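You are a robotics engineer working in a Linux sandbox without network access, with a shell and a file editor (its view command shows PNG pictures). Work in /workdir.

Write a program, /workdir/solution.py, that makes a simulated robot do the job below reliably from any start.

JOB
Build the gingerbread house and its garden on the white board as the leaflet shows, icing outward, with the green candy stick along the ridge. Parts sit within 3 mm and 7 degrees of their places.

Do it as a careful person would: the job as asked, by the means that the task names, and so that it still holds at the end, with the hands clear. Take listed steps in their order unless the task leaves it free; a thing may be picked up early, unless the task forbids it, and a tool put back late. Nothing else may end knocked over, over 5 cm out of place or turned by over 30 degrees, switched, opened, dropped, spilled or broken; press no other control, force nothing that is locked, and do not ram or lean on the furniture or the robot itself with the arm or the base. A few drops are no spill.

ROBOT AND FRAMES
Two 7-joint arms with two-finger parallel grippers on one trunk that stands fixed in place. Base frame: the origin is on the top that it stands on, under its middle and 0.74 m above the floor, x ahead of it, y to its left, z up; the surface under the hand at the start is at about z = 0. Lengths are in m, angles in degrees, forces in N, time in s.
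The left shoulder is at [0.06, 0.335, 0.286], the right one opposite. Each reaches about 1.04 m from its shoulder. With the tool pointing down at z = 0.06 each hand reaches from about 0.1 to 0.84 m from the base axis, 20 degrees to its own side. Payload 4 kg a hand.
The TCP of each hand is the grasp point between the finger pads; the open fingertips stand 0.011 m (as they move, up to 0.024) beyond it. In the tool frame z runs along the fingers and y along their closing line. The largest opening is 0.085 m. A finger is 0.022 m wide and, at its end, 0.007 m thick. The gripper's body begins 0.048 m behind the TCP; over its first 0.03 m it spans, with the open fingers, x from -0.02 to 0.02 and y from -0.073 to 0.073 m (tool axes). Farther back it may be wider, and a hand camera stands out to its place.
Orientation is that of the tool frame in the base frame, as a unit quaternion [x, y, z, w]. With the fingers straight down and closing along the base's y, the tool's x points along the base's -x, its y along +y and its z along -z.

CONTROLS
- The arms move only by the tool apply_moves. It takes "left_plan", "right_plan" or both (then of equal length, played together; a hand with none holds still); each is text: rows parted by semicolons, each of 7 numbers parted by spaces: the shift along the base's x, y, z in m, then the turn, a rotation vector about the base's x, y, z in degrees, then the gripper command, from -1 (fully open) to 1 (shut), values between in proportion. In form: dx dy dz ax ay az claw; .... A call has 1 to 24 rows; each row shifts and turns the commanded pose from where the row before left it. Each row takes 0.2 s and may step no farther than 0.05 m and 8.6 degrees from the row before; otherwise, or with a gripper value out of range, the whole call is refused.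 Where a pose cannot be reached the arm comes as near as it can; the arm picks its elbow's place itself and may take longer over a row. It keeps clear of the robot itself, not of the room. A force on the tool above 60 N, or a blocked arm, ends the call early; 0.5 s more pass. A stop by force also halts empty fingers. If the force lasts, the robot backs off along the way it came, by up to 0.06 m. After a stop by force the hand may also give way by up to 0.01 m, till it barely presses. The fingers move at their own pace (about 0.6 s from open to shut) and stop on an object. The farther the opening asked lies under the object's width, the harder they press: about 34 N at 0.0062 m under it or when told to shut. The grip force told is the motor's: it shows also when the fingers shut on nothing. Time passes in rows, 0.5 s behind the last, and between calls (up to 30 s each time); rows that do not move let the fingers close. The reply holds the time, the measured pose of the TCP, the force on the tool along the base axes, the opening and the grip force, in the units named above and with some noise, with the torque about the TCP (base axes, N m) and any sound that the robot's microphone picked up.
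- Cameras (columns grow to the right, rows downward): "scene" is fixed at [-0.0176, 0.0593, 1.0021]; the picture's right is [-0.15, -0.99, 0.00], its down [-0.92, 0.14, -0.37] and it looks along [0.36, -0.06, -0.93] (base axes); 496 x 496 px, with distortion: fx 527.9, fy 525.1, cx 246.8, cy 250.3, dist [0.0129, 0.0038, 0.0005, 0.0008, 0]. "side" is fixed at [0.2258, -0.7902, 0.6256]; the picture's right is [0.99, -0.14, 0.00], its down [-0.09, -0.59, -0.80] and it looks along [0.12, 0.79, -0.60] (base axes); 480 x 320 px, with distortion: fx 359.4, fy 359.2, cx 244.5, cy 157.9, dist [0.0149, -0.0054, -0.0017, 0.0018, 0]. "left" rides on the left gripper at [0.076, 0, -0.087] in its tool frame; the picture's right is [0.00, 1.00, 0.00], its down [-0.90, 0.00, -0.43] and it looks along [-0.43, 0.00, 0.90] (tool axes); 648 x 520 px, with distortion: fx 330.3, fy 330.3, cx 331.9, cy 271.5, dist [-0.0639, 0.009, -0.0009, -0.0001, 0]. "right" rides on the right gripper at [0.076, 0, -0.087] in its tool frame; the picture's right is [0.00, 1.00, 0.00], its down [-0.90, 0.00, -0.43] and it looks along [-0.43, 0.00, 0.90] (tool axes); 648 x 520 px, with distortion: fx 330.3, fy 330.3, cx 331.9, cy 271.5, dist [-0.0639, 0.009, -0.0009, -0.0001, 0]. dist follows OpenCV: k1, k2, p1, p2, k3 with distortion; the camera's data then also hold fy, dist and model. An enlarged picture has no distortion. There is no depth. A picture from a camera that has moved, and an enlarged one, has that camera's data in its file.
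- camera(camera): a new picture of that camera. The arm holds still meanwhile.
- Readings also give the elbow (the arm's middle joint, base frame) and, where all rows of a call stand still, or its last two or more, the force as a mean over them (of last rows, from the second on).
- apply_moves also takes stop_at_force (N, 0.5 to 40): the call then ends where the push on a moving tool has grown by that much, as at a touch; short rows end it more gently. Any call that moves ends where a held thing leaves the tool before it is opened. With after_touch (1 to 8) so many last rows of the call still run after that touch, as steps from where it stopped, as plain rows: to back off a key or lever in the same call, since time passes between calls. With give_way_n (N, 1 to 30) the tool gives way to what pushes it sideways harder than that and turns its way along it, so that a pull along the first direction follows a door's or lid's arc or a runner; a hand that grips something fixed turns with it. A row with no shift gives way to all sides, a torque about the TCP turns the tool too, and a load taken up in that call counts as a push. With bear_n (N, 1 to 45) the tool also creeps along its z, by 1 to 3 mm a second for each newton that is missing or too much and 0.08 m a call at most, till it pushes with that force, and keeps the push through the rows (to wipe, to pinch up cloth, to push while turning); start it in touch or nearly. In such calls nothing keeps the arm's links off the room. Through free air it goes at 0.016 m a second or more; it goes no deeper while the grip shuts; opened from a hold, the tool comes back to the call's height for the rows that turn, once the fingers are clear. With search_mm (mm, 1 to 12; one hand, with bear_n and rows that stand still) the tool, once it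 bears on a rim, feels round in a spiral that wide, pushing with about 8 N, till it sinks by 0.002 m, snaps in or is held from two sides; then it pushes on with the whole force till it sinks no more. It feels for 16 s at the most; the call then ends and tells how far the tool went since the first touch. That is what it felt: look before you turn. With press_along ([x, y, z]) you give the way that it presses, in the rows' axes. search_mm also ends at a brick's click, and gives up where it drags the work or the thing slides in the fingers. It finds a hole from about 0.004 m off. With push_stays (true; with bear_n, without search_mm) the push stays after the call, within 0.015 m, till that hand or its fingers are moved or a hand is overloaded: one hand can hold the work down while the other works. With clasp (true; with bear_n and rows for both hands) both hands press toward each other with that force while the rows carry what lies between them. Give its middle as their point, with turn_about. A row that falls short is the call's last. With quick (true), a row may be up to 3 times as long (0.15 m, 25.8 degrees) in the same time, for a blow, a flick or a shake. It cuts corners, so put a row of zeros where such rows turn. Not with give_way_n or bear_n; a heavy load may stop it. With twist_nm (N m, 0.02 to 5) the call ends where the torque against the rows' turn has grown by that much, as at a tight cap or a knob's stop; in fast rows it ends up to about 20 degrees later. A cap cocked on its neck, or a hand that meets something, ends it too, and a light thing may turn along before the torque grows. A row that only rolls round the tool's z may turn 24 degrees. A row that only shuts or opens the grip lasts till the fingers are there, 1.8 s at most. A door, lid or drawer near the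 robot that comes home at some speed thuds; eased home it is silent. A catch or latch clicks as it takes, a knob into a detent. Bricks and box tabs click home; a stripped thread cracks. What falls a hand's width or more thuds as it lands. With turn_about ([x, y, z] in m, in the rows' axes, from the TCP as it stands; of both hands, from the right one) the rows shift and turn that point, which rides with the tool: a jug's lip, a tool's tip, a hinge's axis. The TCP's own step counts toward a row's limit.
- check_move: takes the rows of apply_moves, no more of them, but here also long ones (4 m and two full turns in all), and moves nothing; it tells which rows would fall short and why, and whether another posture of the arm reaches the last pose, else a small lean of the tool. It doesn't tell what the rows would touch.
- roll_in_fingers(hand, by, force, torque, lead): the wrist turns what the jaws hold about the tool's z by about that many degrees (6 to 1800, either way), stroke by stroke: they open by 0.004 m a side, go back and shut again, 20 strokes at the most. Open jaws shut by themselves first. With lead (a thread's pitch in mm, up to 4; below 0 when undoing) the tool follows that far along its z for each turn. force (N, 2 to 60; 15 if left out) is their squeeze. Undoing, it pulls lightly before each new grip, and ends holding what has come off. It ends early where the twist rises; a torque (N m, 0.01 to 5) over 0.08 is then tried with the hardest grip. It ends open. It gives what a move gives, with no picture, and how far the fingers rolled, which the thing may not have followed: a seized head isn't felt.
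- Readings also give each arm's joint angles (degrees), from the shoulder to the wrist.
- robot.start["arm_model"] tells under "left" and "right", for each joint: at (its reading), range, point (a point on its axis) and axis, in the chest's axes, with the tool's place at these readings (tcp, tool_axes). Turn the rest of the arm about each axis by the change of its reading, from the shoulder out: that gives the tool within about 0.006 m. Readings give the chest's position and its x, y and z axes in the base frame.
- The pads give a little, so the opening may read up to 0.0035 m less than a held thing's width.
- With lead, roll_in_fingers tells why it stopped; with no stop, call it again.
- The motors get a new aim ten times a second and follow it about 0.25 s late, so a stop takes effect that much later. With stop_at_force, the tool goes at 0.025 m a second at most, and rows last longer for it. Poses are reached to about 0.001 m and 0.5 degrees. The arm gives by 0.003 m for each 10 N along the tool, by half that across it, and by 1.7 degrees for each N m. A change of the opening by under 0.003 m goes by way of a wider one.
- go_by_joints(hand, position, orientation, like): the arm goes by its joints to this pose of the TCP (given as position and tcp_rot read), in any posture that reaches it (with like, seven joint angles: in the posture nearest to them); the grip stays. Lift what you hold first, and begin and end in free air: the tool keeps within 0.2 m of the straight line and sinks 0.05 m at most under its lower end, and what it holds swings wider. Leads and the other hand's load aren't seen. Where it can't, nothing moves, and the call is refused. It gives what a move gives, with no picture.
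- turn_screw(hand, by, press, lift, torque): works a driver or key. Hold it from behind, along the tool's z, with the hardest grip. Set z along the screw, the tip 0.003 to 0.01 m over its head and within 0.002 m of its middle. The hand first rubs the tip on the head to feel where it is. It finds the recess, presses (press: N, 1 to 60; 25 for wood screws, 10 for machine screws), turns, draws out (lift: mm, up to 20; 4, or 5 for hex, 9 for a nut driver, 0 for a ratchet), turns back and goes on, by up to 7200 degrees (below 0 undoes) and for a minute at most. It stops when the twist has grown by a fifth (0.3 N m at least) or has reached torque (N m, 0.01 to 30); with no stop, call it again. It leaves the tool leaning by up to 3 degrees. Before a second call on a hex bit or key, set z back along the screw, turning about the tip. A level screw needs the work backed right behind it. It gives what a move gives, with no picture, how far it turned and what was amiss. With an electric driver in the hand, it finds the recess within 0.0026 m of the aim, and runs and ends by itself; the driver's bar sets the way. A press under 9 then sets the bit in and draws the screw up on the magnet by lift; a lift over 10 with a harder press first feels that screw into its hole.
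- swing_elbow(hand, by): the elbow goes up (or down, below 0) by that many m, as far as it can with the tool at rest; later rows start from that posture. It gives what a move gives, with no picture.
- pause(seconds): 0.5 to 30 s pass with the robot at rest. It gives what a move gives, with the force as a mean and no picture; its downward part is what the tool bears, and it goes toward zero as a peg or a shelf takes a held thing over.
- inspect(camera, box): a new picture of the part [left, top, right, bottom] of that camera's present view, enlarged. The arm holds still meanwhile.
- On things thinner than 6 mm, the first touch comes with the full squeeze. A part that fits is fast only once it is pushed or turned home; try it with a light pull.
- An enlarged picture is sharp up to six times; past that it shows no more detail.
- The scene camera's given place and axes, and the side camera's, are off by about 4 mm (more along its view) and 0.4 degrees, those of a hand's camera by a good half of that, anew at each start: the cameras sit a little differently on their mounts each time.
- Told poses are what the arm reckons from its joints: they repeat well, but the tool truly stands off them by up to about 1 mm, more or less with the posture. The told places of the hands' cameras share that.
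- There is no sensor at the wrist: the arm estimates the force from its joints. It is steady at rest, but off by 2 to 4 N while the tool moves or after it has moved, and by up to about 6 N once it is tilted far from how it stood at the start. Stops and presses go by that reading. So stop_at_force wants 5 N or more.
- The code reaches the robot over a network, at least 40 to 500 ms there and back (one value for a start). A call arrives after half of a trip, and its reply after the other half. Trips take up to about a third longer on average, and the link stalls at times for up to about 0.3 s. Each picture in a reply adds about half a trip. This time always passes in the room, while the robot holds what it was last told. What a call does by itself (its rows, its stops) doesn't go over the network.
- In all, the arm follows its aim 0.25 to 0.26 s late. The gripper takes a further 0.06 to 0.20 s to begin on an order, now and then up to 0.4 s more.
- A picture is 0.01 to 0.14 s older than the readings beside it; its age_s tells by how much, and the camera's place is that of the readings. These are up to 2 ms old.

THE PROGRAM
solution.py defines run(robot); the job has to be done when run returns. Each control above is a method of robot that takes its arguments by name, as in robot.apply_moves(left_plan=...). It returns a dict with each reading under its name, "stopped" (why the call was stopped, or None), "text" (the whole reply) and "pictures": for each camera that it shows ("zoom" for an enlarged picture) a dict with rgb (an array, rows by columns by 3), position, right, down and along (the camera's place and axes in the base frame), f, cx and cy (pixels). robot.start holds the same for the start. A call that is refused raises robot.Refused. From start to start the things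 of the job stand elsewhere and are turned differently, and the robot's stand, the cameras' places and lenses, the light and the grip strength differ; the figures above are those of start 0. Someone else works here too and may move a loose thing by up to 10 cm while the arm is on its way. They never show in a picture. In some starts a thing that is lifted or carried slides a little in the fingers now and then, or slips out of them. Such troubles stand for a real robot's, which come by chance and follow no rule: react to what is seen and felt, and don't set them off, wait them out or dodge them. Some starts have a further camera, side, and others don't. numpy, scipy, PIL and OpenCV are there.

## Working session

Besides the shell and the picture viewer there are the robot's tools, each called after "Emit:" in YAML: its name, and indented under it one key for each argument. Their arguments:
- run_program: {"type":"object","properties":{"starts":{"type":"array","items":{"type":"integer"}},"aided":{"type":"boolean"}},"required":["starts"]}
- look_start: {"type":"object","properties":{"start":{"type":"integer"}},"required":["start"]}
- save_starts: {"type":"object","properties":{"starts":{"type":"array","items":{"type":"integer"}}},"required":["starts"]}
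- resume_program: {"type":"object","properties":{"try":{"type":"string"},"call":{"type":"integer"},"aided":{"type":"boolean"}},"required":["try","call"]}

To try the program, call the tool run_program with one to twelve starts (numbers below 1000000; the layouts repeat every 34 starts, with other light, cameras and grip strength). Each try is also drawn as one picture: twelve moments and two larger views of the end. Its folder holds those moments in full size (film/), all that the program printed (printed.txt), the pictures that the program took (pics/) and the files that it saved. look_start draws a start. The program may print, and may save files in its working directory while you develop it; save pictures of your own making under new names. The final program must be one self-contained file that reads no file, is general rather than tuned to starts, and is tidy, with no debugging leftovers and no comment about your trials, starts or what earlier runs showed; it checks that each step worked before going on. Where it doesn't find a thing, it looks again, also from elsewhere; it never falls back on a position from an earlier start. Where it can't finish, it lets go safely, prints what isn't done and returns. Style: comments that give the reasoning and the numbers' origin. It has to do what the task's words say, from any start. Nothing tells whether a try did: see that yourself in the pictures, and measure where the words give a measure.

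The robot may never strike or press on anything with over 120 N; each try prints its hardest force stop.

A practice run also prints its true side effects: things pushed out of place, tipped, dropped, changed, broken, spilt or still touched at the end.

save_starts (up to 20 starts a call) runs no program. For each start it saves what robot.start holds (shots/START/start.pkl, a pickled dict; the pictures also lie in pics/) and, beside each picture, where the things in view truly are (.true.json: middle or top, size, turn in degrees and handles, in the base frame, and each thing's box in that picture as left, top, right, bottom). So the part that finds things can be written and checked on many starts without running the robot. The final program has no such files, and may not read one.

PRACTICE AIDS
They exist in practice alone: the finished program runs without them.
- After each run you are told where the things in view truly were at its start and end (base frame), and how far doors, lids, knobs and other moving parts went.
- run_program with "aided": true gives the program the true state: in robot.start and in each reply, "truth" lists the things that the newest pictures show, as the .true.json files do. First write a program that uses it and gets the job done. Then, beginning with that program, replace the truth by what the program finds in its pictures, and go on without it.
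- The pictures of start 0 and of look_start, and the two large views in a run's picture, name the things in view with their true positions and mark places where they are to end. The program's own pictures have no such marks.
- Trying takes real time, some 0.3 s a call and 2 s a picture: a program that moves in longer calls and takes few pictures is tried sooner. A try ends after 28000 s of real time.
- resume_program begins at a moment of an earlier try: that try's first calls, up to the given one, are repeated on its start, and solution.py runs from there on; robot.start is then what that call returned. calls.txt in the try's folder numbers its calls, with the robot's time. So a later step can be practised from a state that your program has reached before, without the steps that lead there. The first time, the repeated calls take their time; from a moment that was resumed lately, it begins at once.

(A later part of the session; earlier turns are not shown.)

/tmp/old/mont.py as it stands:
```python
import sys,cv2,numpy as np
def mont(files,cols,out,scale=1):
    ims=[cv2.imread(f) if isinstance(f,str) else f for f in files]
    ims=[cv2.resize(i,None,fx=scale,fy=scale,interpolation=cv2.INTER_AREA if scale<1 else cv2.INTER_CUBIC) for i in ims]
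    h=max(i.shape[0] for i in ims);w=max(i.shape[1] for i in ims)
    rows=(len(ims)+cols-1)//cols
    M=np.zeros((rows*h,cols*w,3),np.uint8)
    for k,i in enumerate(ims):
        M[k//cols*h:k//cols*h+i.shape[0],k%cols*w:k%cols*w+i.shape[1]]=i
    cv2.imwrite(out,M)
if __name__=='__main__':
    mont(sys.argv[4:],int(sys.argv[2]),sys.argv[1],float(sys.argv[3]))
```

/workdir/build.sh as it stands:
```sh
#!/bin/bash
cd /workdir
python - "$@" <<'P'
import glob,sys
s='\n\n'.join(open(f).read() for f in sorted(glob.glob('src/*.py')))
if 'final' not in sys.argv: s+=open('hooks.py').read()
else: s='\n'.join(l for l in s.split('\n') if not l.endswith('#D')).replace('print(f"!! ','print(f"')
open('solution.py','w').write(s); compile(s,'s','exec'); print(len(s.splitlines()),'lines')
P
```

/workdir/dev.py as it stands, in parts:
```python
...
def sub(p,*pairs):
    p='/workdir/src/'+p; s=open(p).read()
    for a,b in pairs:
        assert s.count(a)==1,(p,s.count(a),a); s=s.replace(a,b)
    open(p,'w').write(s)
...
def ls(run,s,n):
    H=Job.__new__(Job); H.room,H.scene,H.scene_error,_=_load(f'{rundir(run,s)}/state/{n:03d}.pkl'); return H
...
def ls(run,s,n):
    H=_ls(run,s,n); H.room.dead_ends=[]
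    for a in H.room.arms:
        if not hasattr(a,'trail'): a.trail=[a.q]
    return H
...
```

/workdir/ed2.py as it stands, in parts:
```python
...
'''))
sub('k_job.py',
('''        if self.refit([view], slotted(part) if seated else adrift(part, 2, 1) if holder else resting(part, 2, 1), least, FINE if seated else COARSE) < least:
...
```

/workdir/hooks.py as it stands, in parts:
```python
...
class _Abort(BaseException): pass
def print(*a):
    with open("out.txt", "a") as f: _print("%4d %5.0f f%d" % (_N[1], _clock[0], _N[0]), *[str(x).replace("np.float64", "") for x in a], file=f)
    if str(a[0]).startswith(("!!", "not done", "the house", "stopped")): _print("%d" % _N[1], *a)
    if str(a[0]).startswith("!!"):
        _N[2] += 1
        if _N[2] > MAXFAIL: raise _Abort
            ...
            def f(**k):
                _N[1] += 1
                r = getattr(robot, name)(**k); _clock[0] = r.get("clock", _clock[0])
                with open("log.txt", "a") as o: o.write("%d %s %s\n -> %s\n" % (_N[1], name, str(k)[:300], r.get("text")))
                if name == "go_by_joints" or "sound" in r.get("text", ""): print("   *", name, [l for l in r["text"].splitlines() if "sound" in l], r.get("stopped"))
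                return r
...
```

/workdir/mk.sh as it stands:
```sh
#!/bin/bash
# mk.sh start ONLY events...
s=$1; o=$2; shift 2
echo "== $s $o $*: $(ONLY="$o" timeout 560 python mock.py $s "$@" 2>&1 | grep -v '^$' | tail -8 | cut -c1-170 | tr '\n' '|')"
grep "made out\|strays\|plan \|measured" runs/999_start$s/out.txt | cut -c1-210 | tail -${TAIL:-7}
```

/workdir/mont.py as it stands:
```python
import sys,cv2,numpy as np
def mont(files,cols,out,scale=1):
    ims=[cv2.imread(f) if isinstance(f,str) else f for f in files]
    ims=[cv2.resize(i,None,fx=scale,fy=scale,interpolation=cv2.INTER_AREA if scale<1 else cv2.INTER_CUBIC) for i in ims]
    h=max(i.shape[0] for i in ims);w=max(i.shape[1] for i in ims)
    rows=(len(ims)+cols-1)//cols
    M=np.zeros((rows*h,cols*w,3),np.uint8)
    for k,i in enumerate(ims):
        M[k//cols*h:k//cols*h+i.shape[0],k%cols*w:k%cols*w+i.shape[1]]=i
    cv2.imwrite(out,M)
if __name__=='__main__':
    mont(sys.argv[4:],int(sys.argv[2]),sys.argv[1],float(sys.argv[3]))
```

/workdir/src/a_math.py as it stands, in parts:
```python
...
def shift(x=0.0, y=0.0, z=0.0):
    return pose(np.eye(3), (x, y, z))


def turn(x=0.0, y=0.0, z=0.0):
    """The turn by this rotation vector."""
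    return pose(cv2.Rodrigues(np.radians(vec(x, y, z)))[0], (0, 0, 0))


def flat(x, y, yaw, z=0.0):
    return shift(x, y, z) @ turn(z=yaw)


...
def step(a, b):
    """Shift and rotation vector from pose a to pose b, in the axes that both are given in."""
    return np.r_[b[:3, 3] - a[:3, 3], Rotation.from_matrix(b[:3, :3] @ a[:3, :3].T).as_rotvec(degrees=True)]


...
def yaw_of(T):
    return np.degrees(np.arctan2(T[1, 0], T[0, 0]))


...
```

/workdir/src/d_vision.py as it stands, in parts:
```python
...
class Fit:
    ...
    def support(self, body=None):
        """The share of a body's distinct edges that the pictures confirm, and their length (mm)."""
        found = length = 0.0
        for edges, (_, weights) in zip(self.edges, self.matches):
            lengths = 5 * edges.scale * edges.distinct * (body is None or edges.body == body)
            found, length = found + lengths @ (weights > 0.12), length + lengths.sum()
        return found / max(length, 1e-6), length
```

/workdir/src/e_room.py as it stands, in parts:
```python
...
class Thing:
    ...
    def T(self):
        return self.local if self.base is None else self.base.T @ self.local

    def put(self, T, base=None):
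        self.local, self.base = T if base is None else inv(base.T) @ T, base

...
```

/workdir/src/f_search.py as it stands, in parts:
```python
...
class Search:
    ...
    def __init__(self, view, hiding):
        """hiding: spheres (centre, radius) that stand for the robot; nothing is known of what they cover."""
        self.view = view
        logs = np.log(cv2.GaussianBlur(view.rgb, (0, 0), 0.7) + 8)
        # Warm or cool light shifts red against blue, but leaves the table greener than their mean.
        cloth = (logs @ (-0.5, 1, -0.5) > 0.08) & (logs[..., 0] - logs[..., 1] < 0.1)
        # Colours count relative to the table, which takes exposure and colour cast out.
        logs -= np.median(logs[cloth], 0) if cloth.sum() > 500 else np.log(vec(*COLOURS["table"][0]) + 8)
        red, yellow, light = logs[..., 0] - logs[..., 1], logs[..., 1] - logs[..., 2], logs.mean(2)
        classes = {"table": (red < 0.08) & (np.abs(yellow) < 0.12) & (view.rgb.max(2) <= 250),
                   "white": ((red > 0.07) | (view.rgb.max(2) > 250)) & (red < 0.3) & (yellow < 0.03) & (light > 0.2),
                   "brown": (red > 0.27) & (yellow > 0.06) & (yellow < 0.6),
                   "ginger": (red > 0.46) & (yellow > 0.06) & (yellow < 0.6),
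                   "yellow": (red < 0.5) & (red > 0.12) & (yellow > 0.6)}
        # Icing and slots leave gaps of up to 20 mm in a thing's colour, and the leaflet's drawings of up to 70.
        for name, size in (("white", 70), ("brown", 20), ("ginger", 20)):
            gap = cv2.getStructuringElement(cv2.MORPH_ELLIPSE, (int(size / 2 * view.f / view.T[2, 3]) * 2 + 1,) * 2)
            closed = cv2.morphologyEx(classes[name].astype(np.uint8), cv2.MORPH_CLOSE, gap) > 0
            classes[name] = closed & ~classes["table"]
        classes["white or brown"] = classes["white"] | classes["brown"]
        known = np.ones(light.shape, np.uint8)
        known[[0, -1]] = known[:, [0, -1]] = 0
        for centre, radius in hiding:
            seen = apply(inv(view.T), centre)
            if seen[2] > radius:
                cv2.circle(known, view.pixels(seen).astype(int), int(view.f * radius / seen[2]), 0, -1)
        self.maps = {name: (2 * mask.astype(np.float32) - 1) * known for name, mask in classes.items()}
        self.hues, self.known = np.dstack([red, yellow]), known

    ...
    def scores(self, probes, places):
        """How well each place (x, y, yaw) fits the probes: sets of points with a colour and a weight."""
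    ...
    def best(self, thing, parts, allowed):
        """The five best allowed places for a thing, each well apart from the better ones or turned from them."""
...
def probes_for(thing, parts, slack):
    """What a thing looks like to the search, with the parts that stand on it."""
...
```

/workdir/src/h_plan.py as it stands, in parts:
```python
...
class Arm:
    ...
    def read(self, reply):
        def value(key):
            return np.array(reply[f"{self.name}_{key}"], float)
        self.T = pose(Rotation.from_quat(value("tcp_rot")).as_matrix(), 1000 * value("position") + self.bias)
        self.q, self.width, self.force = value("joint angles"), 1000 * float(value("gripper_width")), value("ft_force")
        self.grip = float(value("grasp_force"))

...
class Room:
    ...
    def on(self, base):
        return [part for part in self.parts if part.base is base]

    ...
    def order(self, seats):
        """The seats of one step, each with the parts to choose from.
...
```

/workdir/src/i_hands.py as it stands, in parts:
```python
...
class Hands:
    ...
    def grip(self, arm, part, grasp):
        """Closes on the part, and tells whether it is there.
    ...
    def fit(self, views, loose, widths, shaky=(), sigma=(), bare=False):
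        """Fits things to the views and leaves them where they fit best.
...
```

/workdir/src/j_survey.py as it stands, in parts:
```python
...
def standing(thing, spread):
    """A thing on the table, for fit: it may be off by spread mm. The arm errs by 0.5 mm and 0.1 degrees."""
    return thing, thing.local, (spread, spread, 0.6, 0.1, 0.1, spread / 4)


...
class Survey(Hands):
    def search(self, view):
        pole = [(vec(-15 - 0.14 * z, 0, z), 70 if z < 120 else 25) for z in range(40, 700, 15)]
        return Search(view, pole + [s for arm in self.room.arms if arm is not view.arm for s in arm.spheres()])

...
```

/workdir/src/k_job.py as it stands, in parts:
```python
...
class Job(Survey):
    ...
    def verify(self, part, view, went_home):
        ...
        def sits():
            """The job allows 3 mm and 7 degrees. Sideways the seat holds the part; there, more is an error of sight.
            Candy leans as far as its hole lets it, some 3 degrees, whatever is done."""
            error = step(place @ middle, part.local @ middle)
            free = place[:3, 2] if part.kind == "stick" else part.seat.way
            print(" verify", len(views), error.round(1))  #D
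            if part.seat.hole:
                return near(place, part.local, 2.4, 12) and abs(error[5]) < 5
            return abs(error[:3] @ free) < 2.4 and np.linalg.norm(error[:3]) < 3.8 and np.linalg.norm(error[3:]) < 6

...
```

View /workdir/m.png

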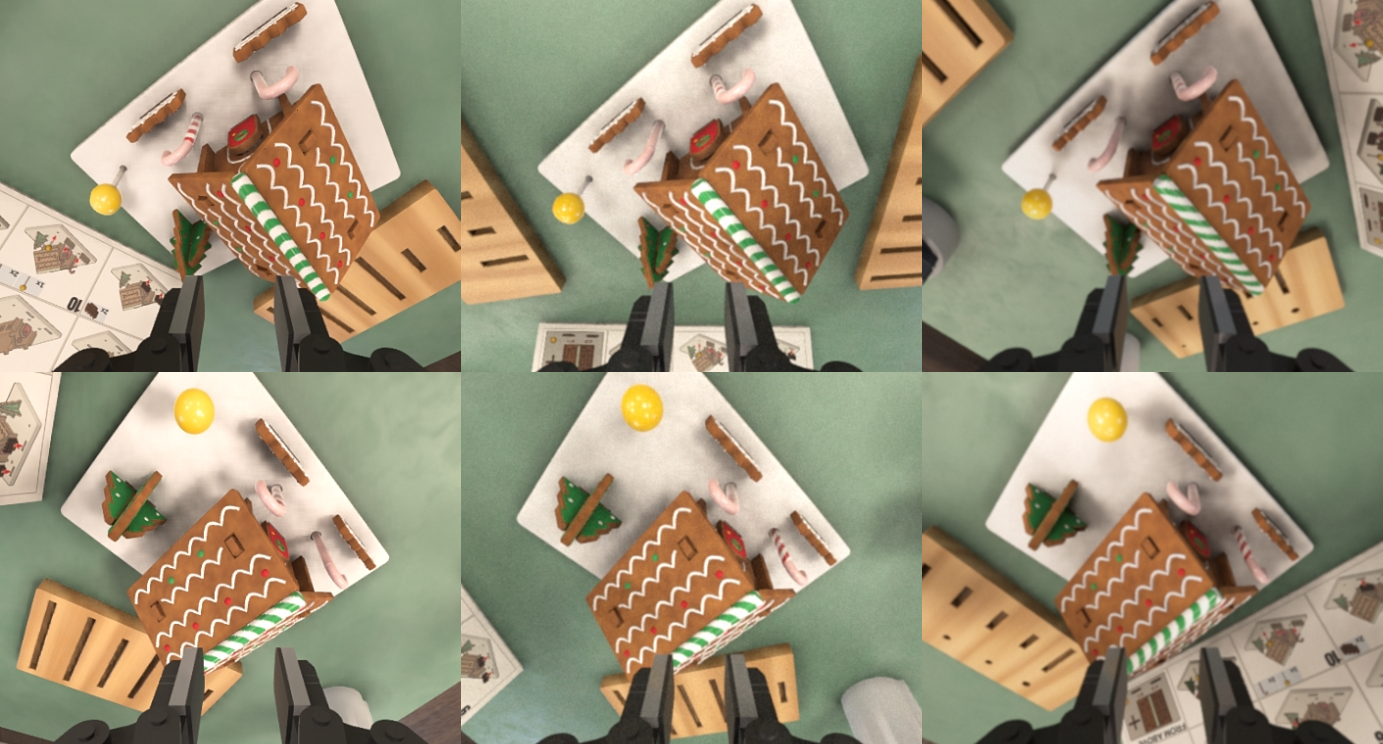

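```bash
cd /workdir && cat src/a_math.py src/b_shapes.py src/c_kin.py; tail -32 src/h_plan.py
```

```text
import itertools

import cv2
import numpy as np
from numpy.linalg import inv
from scipy.ndimage import gaussian_filter1d
from scipy.sparse.csgraph import dijkstra
from scipy.spatial.transform import Rotation

HANDS = ("left", "right")


class Failed(Exception):
    """A step did not work; the text says why."""


class NoWay(Failed):
    """The planning found no way to do a step; nothing was moved."""


class FellShort(Failed):
    """An arm could not follow its way to the end; nothing was touched."""


# ---------------------------------------------------------------- poses (4 x 4, mm and degrees)

def vec(*values):
    return np.array(values, float)


def unit(v):
    return v / np.maximum(np.linalg.norm(v, axis=-1, keepdims=True), 1e-12)


def pose(rotation, position):
    T = np.eye(4)
    T[:3, :3], T[:3, 3] = rotation, position
    return T


def shift(x=0.0, y=0.0, z=0.0):
    return pose(np.eye(3), (x, y, z))


def turn(x=0.0, y=0.0, z=0.0):
    """The turn by this rotation vector."""
    return pose(cv2.Rodrigues(np.radians(vec(x, y, z)))[0], (0, 0, 0))


def flat(x, y, yaw, z=0.0):
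    return shift(x, y, z) @ turn(z=yaw)


def small(six):
    return shift(*six[:3]) @ turn(*six[3:])


def apply(T, points):
    return points @ T[:3, :3].T + T[:3, 3]


def step(a, b):
    """Shift and rotation vector from pose a to pose b, in the axes that both are given in."""
    return np.r_[b[:3, 3] - a[:3, 3], Rotation.from_matrix(b[:3, :3] @ a[:3, :3].T).as_rotvec(degrees=True)]


def moved(T, six):
    """The pose T after such a step."""
    return pose(turn(*six[3:])[:3, :3] @ T[:3, :3], T[:3, 3] + six[:3])


def apart(a, b):
    """Distance and angle between two poses."""
    d = step(a, b)
    return np.linalg.norm(d[:3]), np.linalg.norm(d[3:])


def near(a, b, distance, angle):
    return bool(np.all(np.less(apart(a, b), (distance, angle))))


def yaw_of(T):
    return np.degrees(np.arctan2(T[1, 0], T[0, 0]))


def turns_about(axis, angles):
    """One rotation matrix for each angle (radians) about the same unit axis."""
    K = np.cross(np.eye(3), axis)
    return np.eye(3) + np.sin(angles)[:, None, None] * K + (1 - np.cos(angles))[:, None, None] * (K @ K)


DOWN = turn(y=180)  # fingers straight down, closing along y, the camera on the side of -x
# ---------------------------------------------------------------- the kit
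# All sizes were measured in close pictures of the parts. A plate's frame has x along it, z up from the
# line that it rests on, and its iced face looking along -y.

COLOURS = {"table": [(88, 112, 86)], "board": [(195, 190, 180)], "wood": [(170, 128, 72)], "ginger": [(130, 76, 38)],
           "white": [(195, 195, 190), (125, 120, 112)], "yellow": [(205, 160, 25)], "paper": [(190, 178, 155)],
           "tree": [(130, 76, 38), (53, 115, 57)], "red": [(145, 28, 28)], "dark": [(40, 40, 40)], "pad": [(100, 98, 98)],
           "red candy": [(175, 135, 130), (135, 40, 35), (195, 180, 170)], "green candy": [(195, 195, 190), (45, 110, 55)],
           "room": [(60, 50, 45), (190, 190, 190), (70, 80, 120)]}
MATERIALS = list(COLOURS)
PLATE = 3.3  # half of a plate's thickness


class Shape:
    """Flat faces for drawing, with their edges for fitting, and boxes for keeping clear of it."""

    def __init__(self):
        self.faces, self.boxes, self.marks = [], [], []

    def prism(self, loops, half, material, T=np.eye(4)):
        """An outline in x and z (anticlockwise; holes after it, clockwise), this thick along y."""
        near, far = ([apply(T, np.insert(np.array(loop, float), 1, y, 1)) for loop in loops] for y in (-half, half))
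        self.faces += [(near, material), ([loop[::-1] for loop in far], material)]
        for a, b in zip(near, far):
            self.faces += [([np.array([a[k], a[k - 1], b[k - 1], b[k]])], material) for k in range(len(a))]
        return self

    def block(self, low, high, material, T=np.eye(4)):
        loop = [(low[0], low[2]), (high[0], low[2]), (high[0], high[2]), (low[0], high[2])]
        return self.prism([loop], (high[1] - low[1]) / 2, material, T @ shift(y=(high[1] + low[1]) / 2))

    def tube(self, path, radii, material, T=np.eye(4), sides=14):
        """A round body along a path in x and z."""
        path = np.insert(np.array(path, float), 1, 0, 1)
        across = np.cross(vec(0, 1, 0), unit(np.gradient(path, axis=0)))
        angles = np.linspace(0, 2 * np.pi, sides, endpoint=False)[:, None]
        rings = [apply(T, p + r * (np.cos(angles) * u + np.sin(angles) * vec(0, 1, 0)))
                 for p, u, r in zip(path, across, np.broadcast_to(radii, len(path)))]
        return self.loft(rings, material)

    def loft(self, rings, material):
        """A skin over a row of rings, which run anticlockwise as seen from the last one."""
        self.faces += [([rings[0][::-1]], material), ([rings[-1]], material)]
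        for a, b in zip(rings, rings[1:]):
            self.faces += [([np.array([a[k - 1], a[k], b[k], b[k - 1]])], material) for k in range(len(a))]
        return self

    def box(self, low, high, T=np.eye(4)):
        self.boxes.append((T @ shift(*np.add(low, high) / 2), np.subtract(high, low) / 2))
        return self

    def slabs(self, *spans):
        """Boxes of a plate's thickness, each given as half width, bottom and top."""
        for half, bottom, top in spans:
            self.box((-half, -PLATE, bottom), (half, PLATE, top))
        return self

    def scaled(self, factors):
        shape = Shape()
        shape.faces = [([loop * factors for loop in loops], material) for loops, material in self.faces]
        shape.boxes = self.boxes
        return shape.finish()

    def finish(self):
        self.normals = np.array([unit(np.cross(f[0], np.roll(f[0], -1, 0)).sum(0)) for f, _ in self.faces])
        self.offsets = np.array([n @ f[0][0] for n, (f, _) in zip(self.normals, self.faces)])
        self.materials = np.array([MATERIALS.index(m) for _, m in self.faces])
        found = {}
        for i, (loops, _) in enumerate(self.faces):
            for loop in loops:
                for a, b in zip(loop, np.roll(loop, -1, 0)):
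                    found.setdefault(frozenset((tuple(a.round(3)), tuple(b.round(3)))), []).append((a, b, i))
        pairs = [e for e in found.values() if len(e) == 2]
        self.edges = np.array([e[0][:2] for e in pairs])
        self.edge_faces = np.array([(e[0][2], e[1][2]) for e in pairs])
        self.sharp = (self.normals[self.edge_faces[:, 0]] * self.normals[self.edge_faces[:, 1]]).sum(1) < 0.6
        self.corners = np.unique(self.edges.reshape(-1, 3), axis=0)
        self.middle = (self.corners.min(0) + self.corners.max(0)) / 2
        self.radius = np.linalg.norm(self.corners - self.middle, axis=1).max()
        return self


def mirrored(half):
    """The whole outline from its right half, given from the bottom up."""
    left = [(-x, z) for x, z in half[::-1] if x > 0]
    return list(half) + left


def arc(x, z, radius, start, end, count):
    angles = np.radians(np.linspace(start, end, count))
    return list(zip(x + radius * np.cos(angles), z + radius * np.sin(angles)))


def rounded(x, z, radius, middle=0.0):
    """A rectangle of these half sizes with round corners."""
    return mirrored(arc(x - radius, middle - z + radius, radius, -90, 0, 4)
                    + arc(x - radius, middle + z - radius, radius, 0, 90, 4))


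def tab(half):
    return [(half - 1.5, -10), (half, -8), (half, 0)]


APEX = 105.5  # the gables' peak over the board; their slopes fall at 45 degrees
SLOPE = shift(z=APEX) @ turn(y=45)  # x down the right-hand slope, z out of it


def gable(doorway):
    lug = apply(SLOPE, vec((61, 0, 0), (61, 0, 7.5), (59.5, 0, 10), (48.5, 0, 10), (47, 0, 7.5), (47, 0, 0)))
    half = [(35, 0), (36.2, 2.5), (36.2, 29.5), (43.8, 29.5), (43.8, 2.5), (45, 0), (56, 0), (56, APEX - 56)]
    half = doorway + half + [(x, z) for x, _, z in lug] + [(0, APEX)]
    shape = Shape().prism([mirrored(half)], PLATE, "ginger").slabs((56, 0, APEX - 56))
    shape.box((0, -PLATE, -66), (66, PLATE, 0), SLOPE)
    for side in (np.eye(4), turn(z=180)):
        shape.box((60, -PLATE, -30), (79, PLATE, 0), side @ SLOPE).box((47, -PLATE, 0), (61, PLATE, 10), side @ SLOPE)
    return shape.finish()


def kit():
    boughs = [(31, 0), (31, 4), (19, 24.2), (24.7, 24.2), (14, 45), (18.7, 45)]
    wall = tab(25) + [(60, 0), (60, 59), (50, 59), (48.8, 56.5), (48.8, 29.5), (41.2, 29.5), (41.2, 56.5), (40, 59)]
    fence = tab(18) + [(28, 0), (28, 26), (21, 34), (14, 26), (7, 34), (0, 26)]
    tabbed = tab(15) + boughs + [(9.6, 62), (5, 62), (3.8, 59.5), (3.8, 31)]
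    pointed = [(3.8, 31), (3.8, 2.5), (5, 0)] + boughs + [(0, 80)]
    lug_holes = [[(x - 4.2, 29), (x - 4.2, 44.4), (x + 4.2, 44.4), (x + 4.2, 29)] for x in (-45, 45)]
    hook = [(11 - x, z) for x, z in arc(0, 65.5, 11, 0, 185, 9)] + [(21.7, 62), (21.5, 59)]
    ball = np.radians(np.linspace(11, 172, 11))
    return {
        "wall": Shape().prism([mirrored(wall)], PLATE, "ginger").slabs((60, 0, 59), (25, -10, 0)).finish(),
        "door gable": gable(arc(0, 28, 13, 84, 0, 6) + [(13, 0)]),
        "window gable": gable([]),
        "roof": Shape().prism([rounded(68, 45, 3, 45)] + lug_holes, PLATE, "ginger").slabs((68, 0, 90)).finish(),
        "door": Shape().prism([mirrored(tab(11) + [(16, 0)] + arc(0, 30, 16, 0, 82, 6))], PLATE, "ginger")
                       .prism([mirrored([(13.1, 2)] + arc(0, 30, 13.1, 0, 82, 6))], 0.1, "red", shift(y=-PLATE - 0.1))
                       .slabs((16, 0, 38), (11, -10, 46)).finish(),
        "fence": Shape().prism([mirrored(fence)], PLATE, "ginger").slabs((28, 0, 34), (18, -10, 0)).finish(),
        "tabbed tree": Shape().prism([mirrored(tabbed)], PLATE, "tree")
                              .slabs((15, -10, 0), (31, 0, 14), (25, 14, 34), (19, 34, 53), (14, 53, 62)).finish(),
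        "pointed tree": Shape().prism([mirrored(pointed)], PLATE, "tree")
                               .slabs((31, 0, 14), (25, 14, 34), (19, 34, 53), (14, 53, 66), (7, 66, 80)).finish(),
        # The round parts stand on their origin. A cane's hook points along x.
        "cane": Shape().tube([(0, 0), (0, 63.5)] + hook, [4, 4] + [4.2] * 10 + [3.7], "red candy")
                       .box((-4, -4, 0), (4, 4, 70)).box((-4, -4, 59), (26.2, 4, 81)).finish(),
        "stick": Shape().tube([(0, 0), (0, 130)], 5.5, "green candy").box((-5.5, -5.5, 0), (5.5, 5.5, 130)).finish(),
        "lollipop": Shape().tube([(0, 0), (0, 54.8)], 2.5, "white")
                           .tube([(0, z) for z in 67 - 12.5 * np.cos(ball)], 12.5 * np.sin(ball), "yellow")
                           .box((-2.5, -2.5, 0), (2.5, 2.5, 55)).box((-12, -12, 55), (12, 12, 79)).finish(),
    }


# The openings in the board and the racks. Slots: middle, yaw and half length. Holes: middle and radius.
SLOTS = {"board": [(-65, 25, 90, 25.6), (15, 25, 90, 25.6), (85, 35, 0, 15.6), (-25, -30, 0, 11.6),
                   (-79, -82, 0, 18.6), (29, -82, 0, 18.6)],
         "large rack": [(0, 46 * k - 115, 0, half) for k, half in enumerate((25.6, 25.6, 56.6, 56.6, 68.6, 68.6))],
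         "small rack": [(-30, 46 * k - 115, 0, half) for k, half in enumerate((11.6, 18.6, 18.6, 15.6, 31.6))]}
HOLES = {"board": [(-55, -58, 4.4), (5, -58, 4.4), (95, -60, 3)], "large rack": [],
         "small rack": [(45, -110, 3), (45, -50, 4.4), (45, 10, 4.4), (45, 70, 6)]}
REST_HEIGHT = {"board": 20, "large rack": 22, "small rack": 22, "leaflet": 0}


def slab(kind, half_x, half_y, radius, fillet, material):
    """The board or a rack, with its corners and edges rounded; its origin is the middle of its top."""
    height = REST_HEIGHT[kind]
    profile = arc(-fillet, fillet - height, fillet, -90, 0, 4) + arc(-fillet, -fillet, fillet, 0, 90, 4)
    shape = Shape().loft([np.insert(rounded(half_x + out, half_y + out, radius + out), 2, z, 1) for out, z in profile], material)
    # The openings look dark from the foot of their 1.2 mm chamfer on.
    shape.marks = [apply(flat(x, y, yaw, -1.2), vec((-1, -1, 0), (1, -1, 0), (1, 1, 0), (-1, 1, 0)) * (half, 3.8, 0))
                   for x, y, yaw, half in SLOTS[kind]]
    shape.marks += [np.insert(np.array(arc(x, y, r, 0, 330, 12)), 2, -1.2, 1) for x, y, r in HOLES[kind]]
    return shape.box((-half_x, -half_y, -height), (half_x, half_y, 0)).finish()


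SHAPES = kit()
SHAPES["board"] = slab("board", 130, 100, 5, 2, "board")
SHAPES["large rack"] = slab("large rack", 80, 135, 4, 1, "wood")
SHAPES["small rack"] = slab("small rack", 75, 135, 4, 1, "wood")
# The leaflet is A3 and leans back by 30 degrees on a stand; its origin is the middle of its lower edge.
SHAPES["leaflet"] = (Shape().block((-210, 0, 0), (210, 4, 297), "paper", turn(x=-30))
                     .box((-210, 0, 0), (210, 6, 297), turn(x=-30)).box((-210, 140, 0), (210, 200, 240))
                     .box((-210, 70, 0), (210, 140, 120)).finish())

# Where the kit's parts stand in the racks: in a row 46 mm apart, on their shoulders or 11 mm deep.
RACK_PLACES = {
    "large rack": [("wall", shift(0, -115)), ("wall", shift(0, -69)),
                   ("door gable", shift(0, -23, -11)), ("window gable", shift(0, 23, -11)),
                   ("roof", shift(0, 69, -11)), ("roof", shift(0, 115, -11))],
    "small rack": [("door", shift(-30, -115)), ("fence", shift(-30, -69)), ("fence", shift(-30, -23)),
                   ("tabbed tree", shift(-30, 23)), ("pointed tree", shift(-30, 69, -11)),
                   ("cane", flat(45, -50, 90, -18) @ turn(y=2.5)), ("cane", flat(45, 10, 90, -18) @ turn(y=2.5)),
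                   ("stick", shift(45, 70, -18))],
}


def finger_tip(width):
    """How far the fingertips stand beyond the TCP: each finger swings on a link 57.1 mm long."""
    return np.sqrt(57.1 ** 2 - (width / 2 - 5) ** 2) - 32.5


def finger_links(width):
    """The inner and the outer link of the finger on the +y side: a frame with z along it, length and half width."""
    inner, tip = width / 2, finger_tip(width)
    elbow = (np.interp(width, (0, 25, 85), (55, 58, 61)), np.interp(width, (0, 25, 85), (-60, -66, -85)))
    for a, b, half in (((inner + 8.2, tip - 43), (13.2, -75), 19), ((inner + 25, tip - 49), elbow, 7.5)):
        y, z = np.subtract(b, a)
        yield shift(0, *a) @ turn(x=np.degrees(np.arctan2(-y, z))), np.hypot(y, z), half


def finger_pads(width):
    shape, tip = Shape(), finger_tip(width)
    outline = mirrored([(11, tip - 37.5)] + arc(6, tip - 5, 5, 0, 90, 4))
    for side in (1, -1):
        shape.prism([outline], 0.5, "dark", shift(y=side * (width / 2 + 0.5)))
        shape.prism([outline], 2.8, "pad", shift(y=side * (width / 2 + 3.81)))
    return shape.finish()


def finger_bodies(width):
    """What else of the gripper its own camera sees; drawn a little large, since it only hides things."""
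    shape, inner, tip = Shape(), width / 2, finger_tip(width)
    for side in (np.eye(4), turn(z=180)):
        shape.block((-8, inner + 6.5, tip - 45), (8, inner + 14, tip - 6), "dark", side)
        shape.block((-8, inner + 6.5, tip - 56), (8, inner + 31, tip - 38), "dark", side)
        for frame, length, half in finger_links(width):
            shape.block((-half, -7, -6), (half, 7, length + 6), "dark", side @ frame)
    return shape.block((-14, -25, -70), (14, 25, -45), "dark").finish()
# ---------------------------------------------------------------- the arms' kinematics

class Chain:
    """One arm, from robot.start["arm_model"]. Every method works on a whole batch."""

    def __init__(self, model, chest):
        self.limits = np.array(model["range"], float)
        points = apply(chest, 1000 * np.array(model["point"]))
        axes = unit(np.array(model["axis"]) @ chest[:3, :3].T)
        tool = chest @ pose(Rotation.from_matrix(np.array(model["tool_axes"]).T).as_matrix(),
                            1000 * np.array(model["tcp"]))
        # Turn each joint back to zero, where the arm points straight up.
        for j, angle in enumerate(model["at"]):
            back = shift(*points[j]) @ turn(*(-angle * axes[j])) @ shift(*-points[j])
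            points[j + 1:], axes[j + 1:] = apply(back, points[j + 1:]), axes[j + 1:] @ back[:3, :3].T
            tool = back @ tool
        self.points, self.axes, self.tool = points, axes, tool
        self.signs = np.sign(axes[:, 1] + axes[:, 2])
        self.shoulder = points[1]
        self.upper, self.fore = points[3, 2] - points[1, 2], points[5, 2] - points[3, 2]
        self.hand = tool[2, 3] - points[5, 2]

    def forward(self, q):
        """Tool poses, and each joint's point and axis, for the postures q."""
        q = np.radians(np.atleast_2d(q))
        R, t = np.tile(np.eye(3), (len(q), 1, 1)), np.zeros((len(q), 3))
        points, axes = np.empty((len(q), 7, 3)), np.empty((len(q), 7, 3))
        for j in range(7):
            points[:, j], axes[:, j] = R @ self.points[j] + t, R @ self.axes[j]
            R = R @ turns_about(self.axes[j], q[:, j])
            t = points[:, j] - R @ self.points[j]
        T = np.tile(np.eye(4), (len(q), 1, 1))
        T[:, :3, :3], T[:, :3, 3] = R @ self.tool[:3, :3], R @ self.tool[:3, 3] + t
        return T, points, axes

    def refine(self, q, goals, rounds=4):
        """The postures nearest to q that reach the goals, and whether they do."""
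        q = np.array(q, float)
        for k in range(rounds + 1):
            T, points, axes = self.forward(q)
            spin = np.cross(T[:, :3, :3], goals[:, :3, :3], axis=1).sum(2) / 2
            error = np.c_[(goals[:, :3, 3] - T[:, :3, 3]) / self.hand, spin]
            if k < rounds:
                J = np.concatenate([np.cross(axes, T[:, None, :3, 3] - points) / self.hand, axes], 2)
                gain = np.linalg.solve(J.transpose(0, 2, 1) @ J + 1e-3 * np.eye(6), error[..., None])
                q += np.degrees(J @ gain)[..., 0]
        return q, np.abs(error).max(1) < 0.005

    def slack(self, q):
        """Degrees left to the nearest joint limit."""
        return np.minimum(q - self.limits[:, 0], self.limits[:, 1] - q).min(-1)

    def postures(self, goals, swivels=(0, 25, -25, 50, -50, 75, -75)):
        """All postures that roughly reach the goals, with the number of the goal that each belongs to.

        The closed form for a ball-jointed shoulder and wrist gives them for each swivel of the elbow
        (0 is straight up); refine then takes care of the real arm's small offsets.
        """
        index = np.repeat(np.arange(len(goals)), len(swivels))
        swivel = np.radians(np.tile(swivels, len(goals)))[:, None]
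        line = goals[index, :3, 3] - self.hand * goals[index, :3, 2] - self.shoulder
        reach, along = np.linalg.norm(line, axis=1, keepdims=True), unit(line)
        up = unit(vec(0, 0, 1) - along * along[:, 2:])
        out = up * np.cos(swivel) + np.cross(along, up) * np.sin(swivel)
        cos = np.clip((self.upper ** 2 + reach ** 2 - self.fore ** 2) / (2 * self.upper * reach), -1, 1)
        upper = along * cos + out * np.sqrt(1 - cos ** 2)
        hinge = np.cross(out, along)
        bend = np.arccos(np.clip((unit(line - self.upper * upper) * upper).sum(1), -1, 1))
        shoulder = np.stack([np.cross(hinge, upper), hinge, upper], 2)
        forearm = shoulder @ turns_about(vec(0, 1, 0), bend)
        wrist = forearm.transpose(0, 2, 1) @ goals[index, :3, :3] @ self.tool[:3, :3].T

        def zyz(R, side):
            return np.c_[np.arctan2(side * R[:, 1, 2], side * R[:, 0, 2]),
                         side * np.arccos(np.clip(R[:, 2, 2], -1, 1)),
                         np.arctan2(side * R[:, 2, 1], -side * R[:, 2, 0])]

        sides = list(itertools.product((1, -1), repeat=2))
        q = np.degrees(np.vstack([np.c_[zyz(shoulder, a), bend, zyz(wrist, b)] for a, b in sides])) * self.signs
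        index = np.tile(index, len(sides))
        keep = (self.slack(q) > 2) & np.tile(cos[:, 0] < 0.995, len(sides))
        return q[keep], index[keep]
            return []
        fine = arm.gaps(q, Solids(self.furniture() + other.boxes(posture)), 60, arm.load) > 25
        costs = arm.strain(q) + travel(arm.q, q) + 6 * (1 - merits[index])
        return [(costs[k], q[k]) for k in np.argsort(costs) if fine[k]]

    def showings(self, arm, camera):
        """Postures in which a fixed camera sees the arm's load and the back of one finger, the best first."""
        eye, tools, other = camera.T[:3, 3], [], self.other(arm)
        for point in grid((250, 350, 450), range(-200, 301, 100), (330, 420)):
            x, y, z = unit(eye - point)
            yaw, rise = np.degrees((np.arctan2(y, x), np.arcsin(z)))
            tools += [flat(*point[:2], yaw + swing - 90, point[2]) @ turn(x=rise - 28) @ turn(y=lean) @ DOWN @ turn(z=flip)
                      for swing, lean, flip in grid((0, 25, -25), (0, 25, -25), (0, 180))]
        points = np.vstack([apply(arm.load.local, arm.load.shape.corners[::9]), (0, 0, finger_tip(arm.width))])
        tools = np.array([T for T in tools if camera.inside(camera.project(apply(T, points)), 20).all()])
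        q, index = arm.easiest(tools, 1)
        fine = arm.gaps(q, Solids(self.furniture() + other.boxes(other.resting())), arm.width, arm.load) > 25
        q, index = q[fine], index[fine]
        solids, frames = arm.body(q, arm.width)
        costs, things = arm.strain(q) + travel(arm.q, q), Solids(self.furniture()[1:])
        for k, T in enumerate(tools[index]):
            # Nothing should hide the load, and the plain table should be behind it.
            body, shown = Solids([box for box in zip(frames[k], solids.half, solids.radius) if box[2] > 1]), apply(T, points)
            costs[k] += 8 * body.crossed(np.tile(eye, (len(points), 1)), shown).mean()
            costs[k] += 3 * things.crossed(shown, camera.on_level(camera.project(shown), 0)).mean()
        return q[np.argsort(costs)]


def level(T):
    """The same lying round part, rolled about its axis so that its x points upward."""
    y = unit(np.cross(T[:3, 2], (0, 0, 1)))
    return pose(np.c_[np.cross(y, T[:3, 2]), y, T[:3, 2]], T[:3, 3])
```

```bash
cd /workdir && for d in runs/03[3-9]_* runs/040_*; do python - $d <<'E'
import sys,re
d=sys.argv[1]
try: L=open(d+'/out.txt').read().splitlines()
except: sys.exit()
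ev=[];forced=False;grip=''
for l in L:
    if 'FORCED' in l: forced=True
    if ' grip ' in l: grip=l.split(' grip ')[1]; t0=int(l.split()[1])
    if '!!' in l and 'slipped out' in l:
        if not forced: ev.append(l.split('!! ')[1].split(':')[0]+f'[{grip.split()[0]},{grip.split()[-1]}N,+{int(l.split()[1])-t0}s]')
        forced=False
end=[l for l in L if 'not done' in l or 'are built' in l]
if ev: print(d[5:],ev,'OK' if end and 'built' in end[-1] else (end[-1].split('not done: ')[1][:30] if end else 'abort'))
E
done; ls -d runs/03[3-9]_* runs/040_* | wc -l; cat blocked.py | head -60
```

```text
037_start107 ['left cane[30.4,18.5N,+84s]'] left cane, right cane, lollipo
037_start130 ['lollipop[26.0,3.8N,+3s]'] abort
038_start315 ['left cane[30.4,16.8N,+9s]'] left cane, right cane, lollipo
039_start107 ['right cane[30.4,18.8N,+45s]', 'right cane[30.4,15.7N,+4s]', 'right cane[30.4,19.3N,+6s]'] OK
039_start355 ['left cane[30.4,5.8N,+1s]'] candy stick
039_start356 ['door[31.2,3.0N,+177s]'] abort
040_start389 ['door[32.0,1.9N,+8s]', 'lollipop[26.0,12.7N,+27s]'] OK
040_start396 ['candy stick[11.0,25.7N,+6s]'] OK
040_start398 ['pointed tree half[49.4,3.6N,+66s]'] pointed tree half, left roof, 
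61
from dev import *
def cases():
    out=[]
    for s,call,name in ((343,400,'left cane'),(346,152,'door'),(355,379,'candy stick')):
        H=ls(39,s,call); seat=SEATS[name]; p=[p for p in H.room.parts if p.kind==seat.kind and p.astray][0]; out.append((s,H,p,seat))
    import re
    for s,name in ((346,'lollipop'),(358,'lollipop'),(362,'door gable')):
        seat=SEATS[name]; lines=open(f'runs/039_start{s}/out.txt').read().splitlines()
        n=int([l for l in lines if 'made out '+seat.kind in l][-1].split()[2][1:])
        best=(0,)
        for k in range(n-(0 if s!=362 else 60),n-(12 if s!=362 else 64),-2):
            H,views,loose,w,rest=lf(39,s,k); p=loose[0][0]; sup=H.fit(views,loose,w).of[p][0]
            best=max(best,(sup,H,p),key=lambda x:x[0])
        _,H,p=best; H.room.dead_ends=[]; p.lost=False; out.append((s,H,p,seat))
    return out
if __name__=='__main__':
  for s,H,p,seat in cases():
    room=H.room; B=room.things['board']
    print(s,p.kind,'mid',apply(p.T,p.shape.middle).round(),'on board',apply(inv(B.T)@p.T,p.shape.middle).round(),'axes z',p.T[2,:3].round(2))
    ch=GRASPS[p.kind]+RESCUES.get(p.kind,[])
    poses=[p.T] if p.kind not in ROUND else spun(p.T,12) if abs(p.T[2,2])>.7 else [level(p.T)@turn(z=r) for r in (0,20,-20)]
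    fixed=Solids(room.furniture(p)); gs=[]
    for g in ch:
        for T in poses:
            S=Solids(gripper_boxes(g.opening(True))); tools=np.array([T@g.T@shift(z=-d) for d in (0,6,15,30,60)])
            gs.append(S.gaps(tools[:,None]@S.T,fixed).min())
    print('  best gaps',np.sort(gs)[::-1][:5].round(1),'picks',len(room.picks(p,p.T,ch,None)))
```

```bash
cd /workdir && export OMP_NUM_THREADS=1 && python - <<'P'
from dev import sub
sub('k_job.py',('''            """The job allows 3 mm and 7 degrees. Sideways the seat holds the part; there, more is an error of sight.
            Candy leans as far as its hole lets it, some 3 degrees, whatever is done."""
            error = step(place @ middle, part.local @ middle)
''','''            """The job allows 3 mm and 7 degrees. Sideways and from below the seat holds the part; there, more is an
            error of sight. Candy leans as far as its hole lets it, some 3 degrees, whatever is done."""
            error = step(place @ middle, part.local @ middle)
            error[:3] -= part.seat.way * np.clip(error[:3] @ part.seat.way, 0, 2.5)
'''))
s=open('src/a_math.py').read()
open('src/a_math.py','w').write('''"""Builds the gingerbread house and its garden on the white board, in the leaflet's order.

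The board, the racks and the parts are known as shapes. They are first searched for by colour, and then measured by
fitting their drawn edges to the pictures. For each seat a plan is chosen among all arms, grasps and postures, with a
regrasp or a handover where no single grasp will do. Each part is looked at before it is taken, in the fingers, and
after it was let go; one that has slid is measured anew, and one that has fallen is searched for and picked up.

Lengths are in mm and angles in degrees; only the calls to the robot use metres.
"""
'''+s)
P
./mk.sh 24 "tabbed tree half,pointed tree half" | cut -c1-200; ./mk.sh 7 "lollipop" move:2 | cut -c1-250; ./build.sh
```

```text
== 24 tabbed tree half,pointed tree half : 90 the house and its garden are built|mock 24 clock 151 bad []|
  43    84 f26 plan tabbed tree half 0.9 [('leave', 'right', 'tabbed tree half')] 6.6 [-0.5   0.   -0.87] [-5.  0. 40.]
  62   108 f35 plan pointed tree half 1.5 [('leave', 'right', 'pointed tree half')] 6.6 [-0.26  0.   -0.97] [ 0.  0. 66.]
== 7 lollipop move:2: 155 !! right cane: the board isn't where it was|165 !! right cane: the board isn't where it was|195 !! right cane: the board isn't where it was|205 !! right cane: the board isn't where it was|236 !! right cane: the board isn't w
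 171   324 f53 plan right cane 2.4 [('leave', 'right', 'a hole of the small rack'), ('take', 'right', 'a hole of the small rack'), ('leave', 'right', 'right cane')] 8.251277582134378 [-0.26  0.   -0.97] [ 8.  0
 183   342 f61 plan right cane 0.9 [('leave', 'right', 'right cane')] 8 [-0.5   0.   -0.87] [ 5.  0. 62.]
 201   368 f65 plan right cane 2.4 [('leave', 'right', 'right cane')] 8.242099179168237 [-0.5   0.   -0.87] [ 5. -0. 62.]
 211   384 f66 plan right cane 2.4 [('leave', 'right', 'a hole of the small rack'), ('take', 'right', 'a hole of the small rack'), ('leave', 'right', 'right cane')] 8.242099179168237 [-0.5   0.   -0.87] [ 5. -0
 223   402 f74 plan right cane 1.1 [('leave', 'right', 'right cane')] 8 [-0.26  0.   -0.97] [ 8.  0. 61.]
 242   438 f78 plan right cane 2.5 [('leave', 'right', 'right cane')] 8.24208410780799 [-0.26  0.   -0.97] [ 8.  0. 61.]
 252   461 f79 plan right cane 2.7 [('leave', 'right', 'a hole of the small rack'), ('take', 'right', 'a hole of the small rack'), ('leave', 'right', 'right cane')] 8.24208410780799 [-0.26  0.   -0.97] [ 8.  0.
2787 lines
```

```bash
cd /workdir && export OMP_NUM_THREADS=1 && grep -n "move" mock.py | head -20; grep "over \|!!\|mock" runs/999_start7/out.txt | head -40 | cut -c1-160
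```

```text
1:"""kinematic stand-in for the robot: python mock.py start [event ...]; events: slide:N drop:N move:N (N = number of the grip)"""
55:            if k=='move':
73:    def apply_moves(s,**k):
79:                a.T=D.moved(a.T,r[:6]*(1000,1000,1000,1,1,1)); q,ok=a.chain.refine(a.q[None],a.T[None],5); a.q=q[0]; a.c=r[6]; s.claw(a,r[6]); s.clock+=.2; qs.append(a.q)
86:    def check_move(s,**k): return {'text':''}
  69   137 f26 !! right cane: the board isn't where it was
  76   154 f26 over board 0.09 0.44 [127.  12.]
  76   154 f26 over large rack 0.89 0.89 [0. 0.]
  76   154 f26 over small rack 0.95 0.95 [1. 0.]
  76   154 f26 over leaflet 1.0 1.0 [1. 0.]
 115   235 f39 !! right cane: the board isn't where it was
 121   244 f39 over board 0.43 0.43 [0. 0.]
 121   244 f39 over large rack 0.89 0.89 [0. 0.]
 121   244 f39 over small rack 0.93 0.93 [1. 0.]
 121   244 f39 over leaflet 1.0 1.0 [1. 0.]
 125   251 f40 !! right cane: the board isn't where it was
 131   260 f40 over board 0.44 0.44 [0. 0.]
 131   260 f40 over large rack 0.89 0.89 [0. 0.]
 131   260 f40 over small rack 0.95 0.95 [1. 0.]
 131   260 f40 over leaflet 1.0 1.0 [0. 0.]
 155   300 f52 !! right cane: the board isn't where it was
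 161   308 f52 over board 0.44 0.43 [0. 0.]
 161   308 f52 over large rack 0.89 0.88 [1. 0.]
 161   308 f52 over small rack 0.94 0.94 [1. 0.]
 161   308 f52 over leaflet 1.0 1.0 [1. 0.]
 165   315 f53 !! right cane: the board isn't where it was
 171   324 f53 over board 0.44 0.43 [0. 0.]
 171   324 f53 over large rack 0.89 0.89 [0. 0.]
 171   324 f53 over small rack 0.93 0.93 [1. 0.]
 171   324 f53 over leaflet 1.0 1.0 [1. 0.]
 195   359 f65 !! right cane: the board isn't where it was
 201   368 f65 over board 0.43 0.43 [0. 0.]
 201   368 f65 over large rack 0.89 0.89 [1. 0.]
 201   368 f65 over small rack 0.93 0.93 [1. 0.]
 201   368 f65 over leaflet 1.0 1.0 [1. 0.]
 205   375 f66 !! right cane: the board isn't where it was
 211   384 f66 over board 0.43 0.43 [0. 0.]
 211   384 f66 over large rack 0.89 0.89 [0. 0.]
 211   384 f66 over small rack 0.94 0.94 [1. 0.]
 211   384 f66 over leaflet 1.0 1.0 [1. 0.]
 236   425 f78 !! right cane: the board isn't where it was
 242   438 f78 over board 0.44 0.44 [0. 0.]
 242   438 f78 over large rack 0.89 0.89 [0. 0.]
 242   438 f78 over small rack 0.94 0.94 [1. 0.]
 242   438 f78 over leaflet 1.0 1.0 [1. 0.]
```

```bash
cd /workdir && export OMP_NUM_THREADS=1 && sed -n 44,72p mock.py; ls runs/999_start7/state | tr '\n' ' '; sed -n '/^  69 /,/^  9[0-9] /p' runs/999_start7/out.txt | head -20 | cut -c1-170; grep -n "ONLY" mock.py
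```

```text
    def event(s,a):
        p=a.load
        for e in s.events:
            k,n=e.split(':')[:2]
            if n=='c':
                if p.kind!='cane' or hasattr(p,'tw'): continue
                p.tw=1
            elif int(n)!=s.grips: continue
            if k=='slide': p.put(shift(z=-7)@p.T,a)
            if k=='twist':
                t=float((e.split(':')+['14'])[2]); p.local=p.local@shift(11)@turn(z=t)@shift(-11); a.width-=t*t/200
            if k=='move':
                b=s.w.things[(e.split(':')+['board'])[2].replace('_',' ')]; b.local=shift(-50,20)@b.local@turn(z=12)
            if k=='drop':
                a.load=None; a.grip=0; a.width=85*(1-a.c)/2; c=apply(p.T,p.shape.middle); fixed=D.Solids(s.w.furniture(p)[1:]); own=D.Solids(p.boxes(np.eye(4)))
                mode=(e.split(':')+['table'])[2]; slabs=[t for t in s.w.things.values() if t.kind!='leaflet']; others=D.Solids([b for t in s.w.known() if t is not p and t not in slabs for b in t.boxes()]+D.POST)
                for j in range(9999):
                    T=flat(*(c[:2]+s.rng.normal(0,30+j/20,2)),s.rng.uniform(0,360))@(D.LYING[p.kind][s.rng.integers(len(D.LYING[p.kind]))] if p.kind in D.LYING else shift(z=3.3)@turn(x=s.rng.choice([90,-90]))@shift(*-p.shape.middle))
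                    m=apply(T,p.shape.middle)
                    if mode=='table' and own.gaps(T@own.T,fixed)[0]>8 and T[0,3]>130 and T[0,3]<520: break
                    if mode!='table':
                        b=next((b for b in slabs if (np.abs(apply(inv(b.T),m)[:2])<b.shape.corners.max(0)[:2]+(-5 if mode=='top' else 15)).all()),None)
                        if not b: continue
                        T=shift(z=b.T[2,3])@T
                        if mode=='lean':
                            T=shift(*m[:2],m[2]+b.T[2,3]*.55)@turn(*s.rng.normal(0,20,2))@shift(*-m[:2],-m[2]-b.T[2,3])@T
                            if not 0<own.gaps(T@own.T,fixed)[0]<1.5 or not 0<apply(T,p.shape.corners)[:,2].min()<1.5: continue
                        if own.gaps(T@own.T,others)[0]>8: break
                p.put(T); print('mock: dropped',p.kind,T[:3,3].round(),T[2,:3].round(1)); return 'lost'
032.pkl 052.pkl 069.pkl 115.pkl 125.pkl 155.pkl 165.pkl 195.pkl 205.pkl 236.pkl 246.pkl   69   137 f26   refit board 0.08 1274 [ 2.1 10.1 -0.4  0.   0.   1.6]
  69   137 f26 !! right cane: the board isn't where it was
  76   154 f26 over board 0.09 0.44 [127.  12.]
  76   154 f26 over large rack 0.89 0.89 [0. 0.]
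  76   154 f26 over small rack 0.95 0.95 [1. 0.]
  76   154 f26 over leaflet 1.0 1.0 [1. 0.]
  80   163 f27   refit board 0.45 1000 [-0.5  0.5 -0.5 -0.1 -0.  -0.2]
  80   163 f27 plan right cane 3.2 [('leave', 'left', 'a hole of the small rack'), ('take', 'right', 'a hole of the small rack'), ('leave', 'right', 'right cane')] 30.317
  88   185 f28   refit small rack 1.0 568 [ 0.2 -0.1 -0.2 -0.   0.  -0. ]
  88   185 f29   refit small rack 1.0 569 [-0. -0. -0.  0. -0. -0.]
  88   185 f30  held 1.0 239 0.5 0.5 False
  91   189 f30   line [0 0 0] [ 0. -0.  0.]
114:    if 'ONLY' in os.environ:
115:        keep=os.environ['ONLY'].split(','); M.STEPS[:]=[g for g in M.STEPS if any(k in s.name for s in g for k in keep)]
```

```bash
cd /workdir && export OMP_NUM_THREADS=1 && cat > t106.py <<'E'
from dev import *
H=ls(999,7,115); room=H.room; v=H.scene; S=H.search(v); b=room.things['board']
old=ls(999,7,69).room.things['board'].T; true=shift(-50,20)@old@turn(z=12)
print(old[:2,3],true[:2,3],yaw_of(true),b.T[:2,3],yaw_of(b.T))
pr=probes_for(b,room.on(b),0)
print(S.scores(pr,np.array([[*true[:2,3],yaw_of(true)]])))
al=lambda p:(np.linalg.norm(p[:,:2]-old[:2,3],axis=1)<140)&(np.cos(np.radians(p[:,2]-yaw_of(old)))>.3)
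for sc,pl in S.best(b,room.on(b),al)+[(0,np.array([*true[:2,3],yaw_of(true)]))]:
    b.put(flat(*pl,20)); f=H.fit([v],[standing(b,20)],(5,5,3,2,1)); print(round(sc,2),pl.round(),np.round(f.support(),2),b.T[:2,3].round())
m=(S.maps['white or brown']*100+128).astype(np.uint8)
cv2.imwrite('m.png',np.hstack([v.rgb[:,:,::-1].astype(np.uint8),np.dstack([m,m,m])]))
E
python t106.py
```

```text
[438.07 -10.27] [388.07   9.73] 11.961366335682428 [310.65  -7.72] 12.087365899635616
[0.78]
0.82 [394.   8.  12.] [   1.   1241.44] [389.   9.]
0.39 [317. -10.  14.] [  0.43 789.89] [322.  -5.]
0.38 [416.  46. 279.] [   0.32 1424.89] [412.  44.]
0.37 [416.   6. 281.] [   0.31 1441.94] [424. -13.]
0.34 [458.  26.  11.] [   0.33 1603.67] [467.  26.]
0 [388.  10.  12.] [   1.   1241.44] [389.   9.]
```

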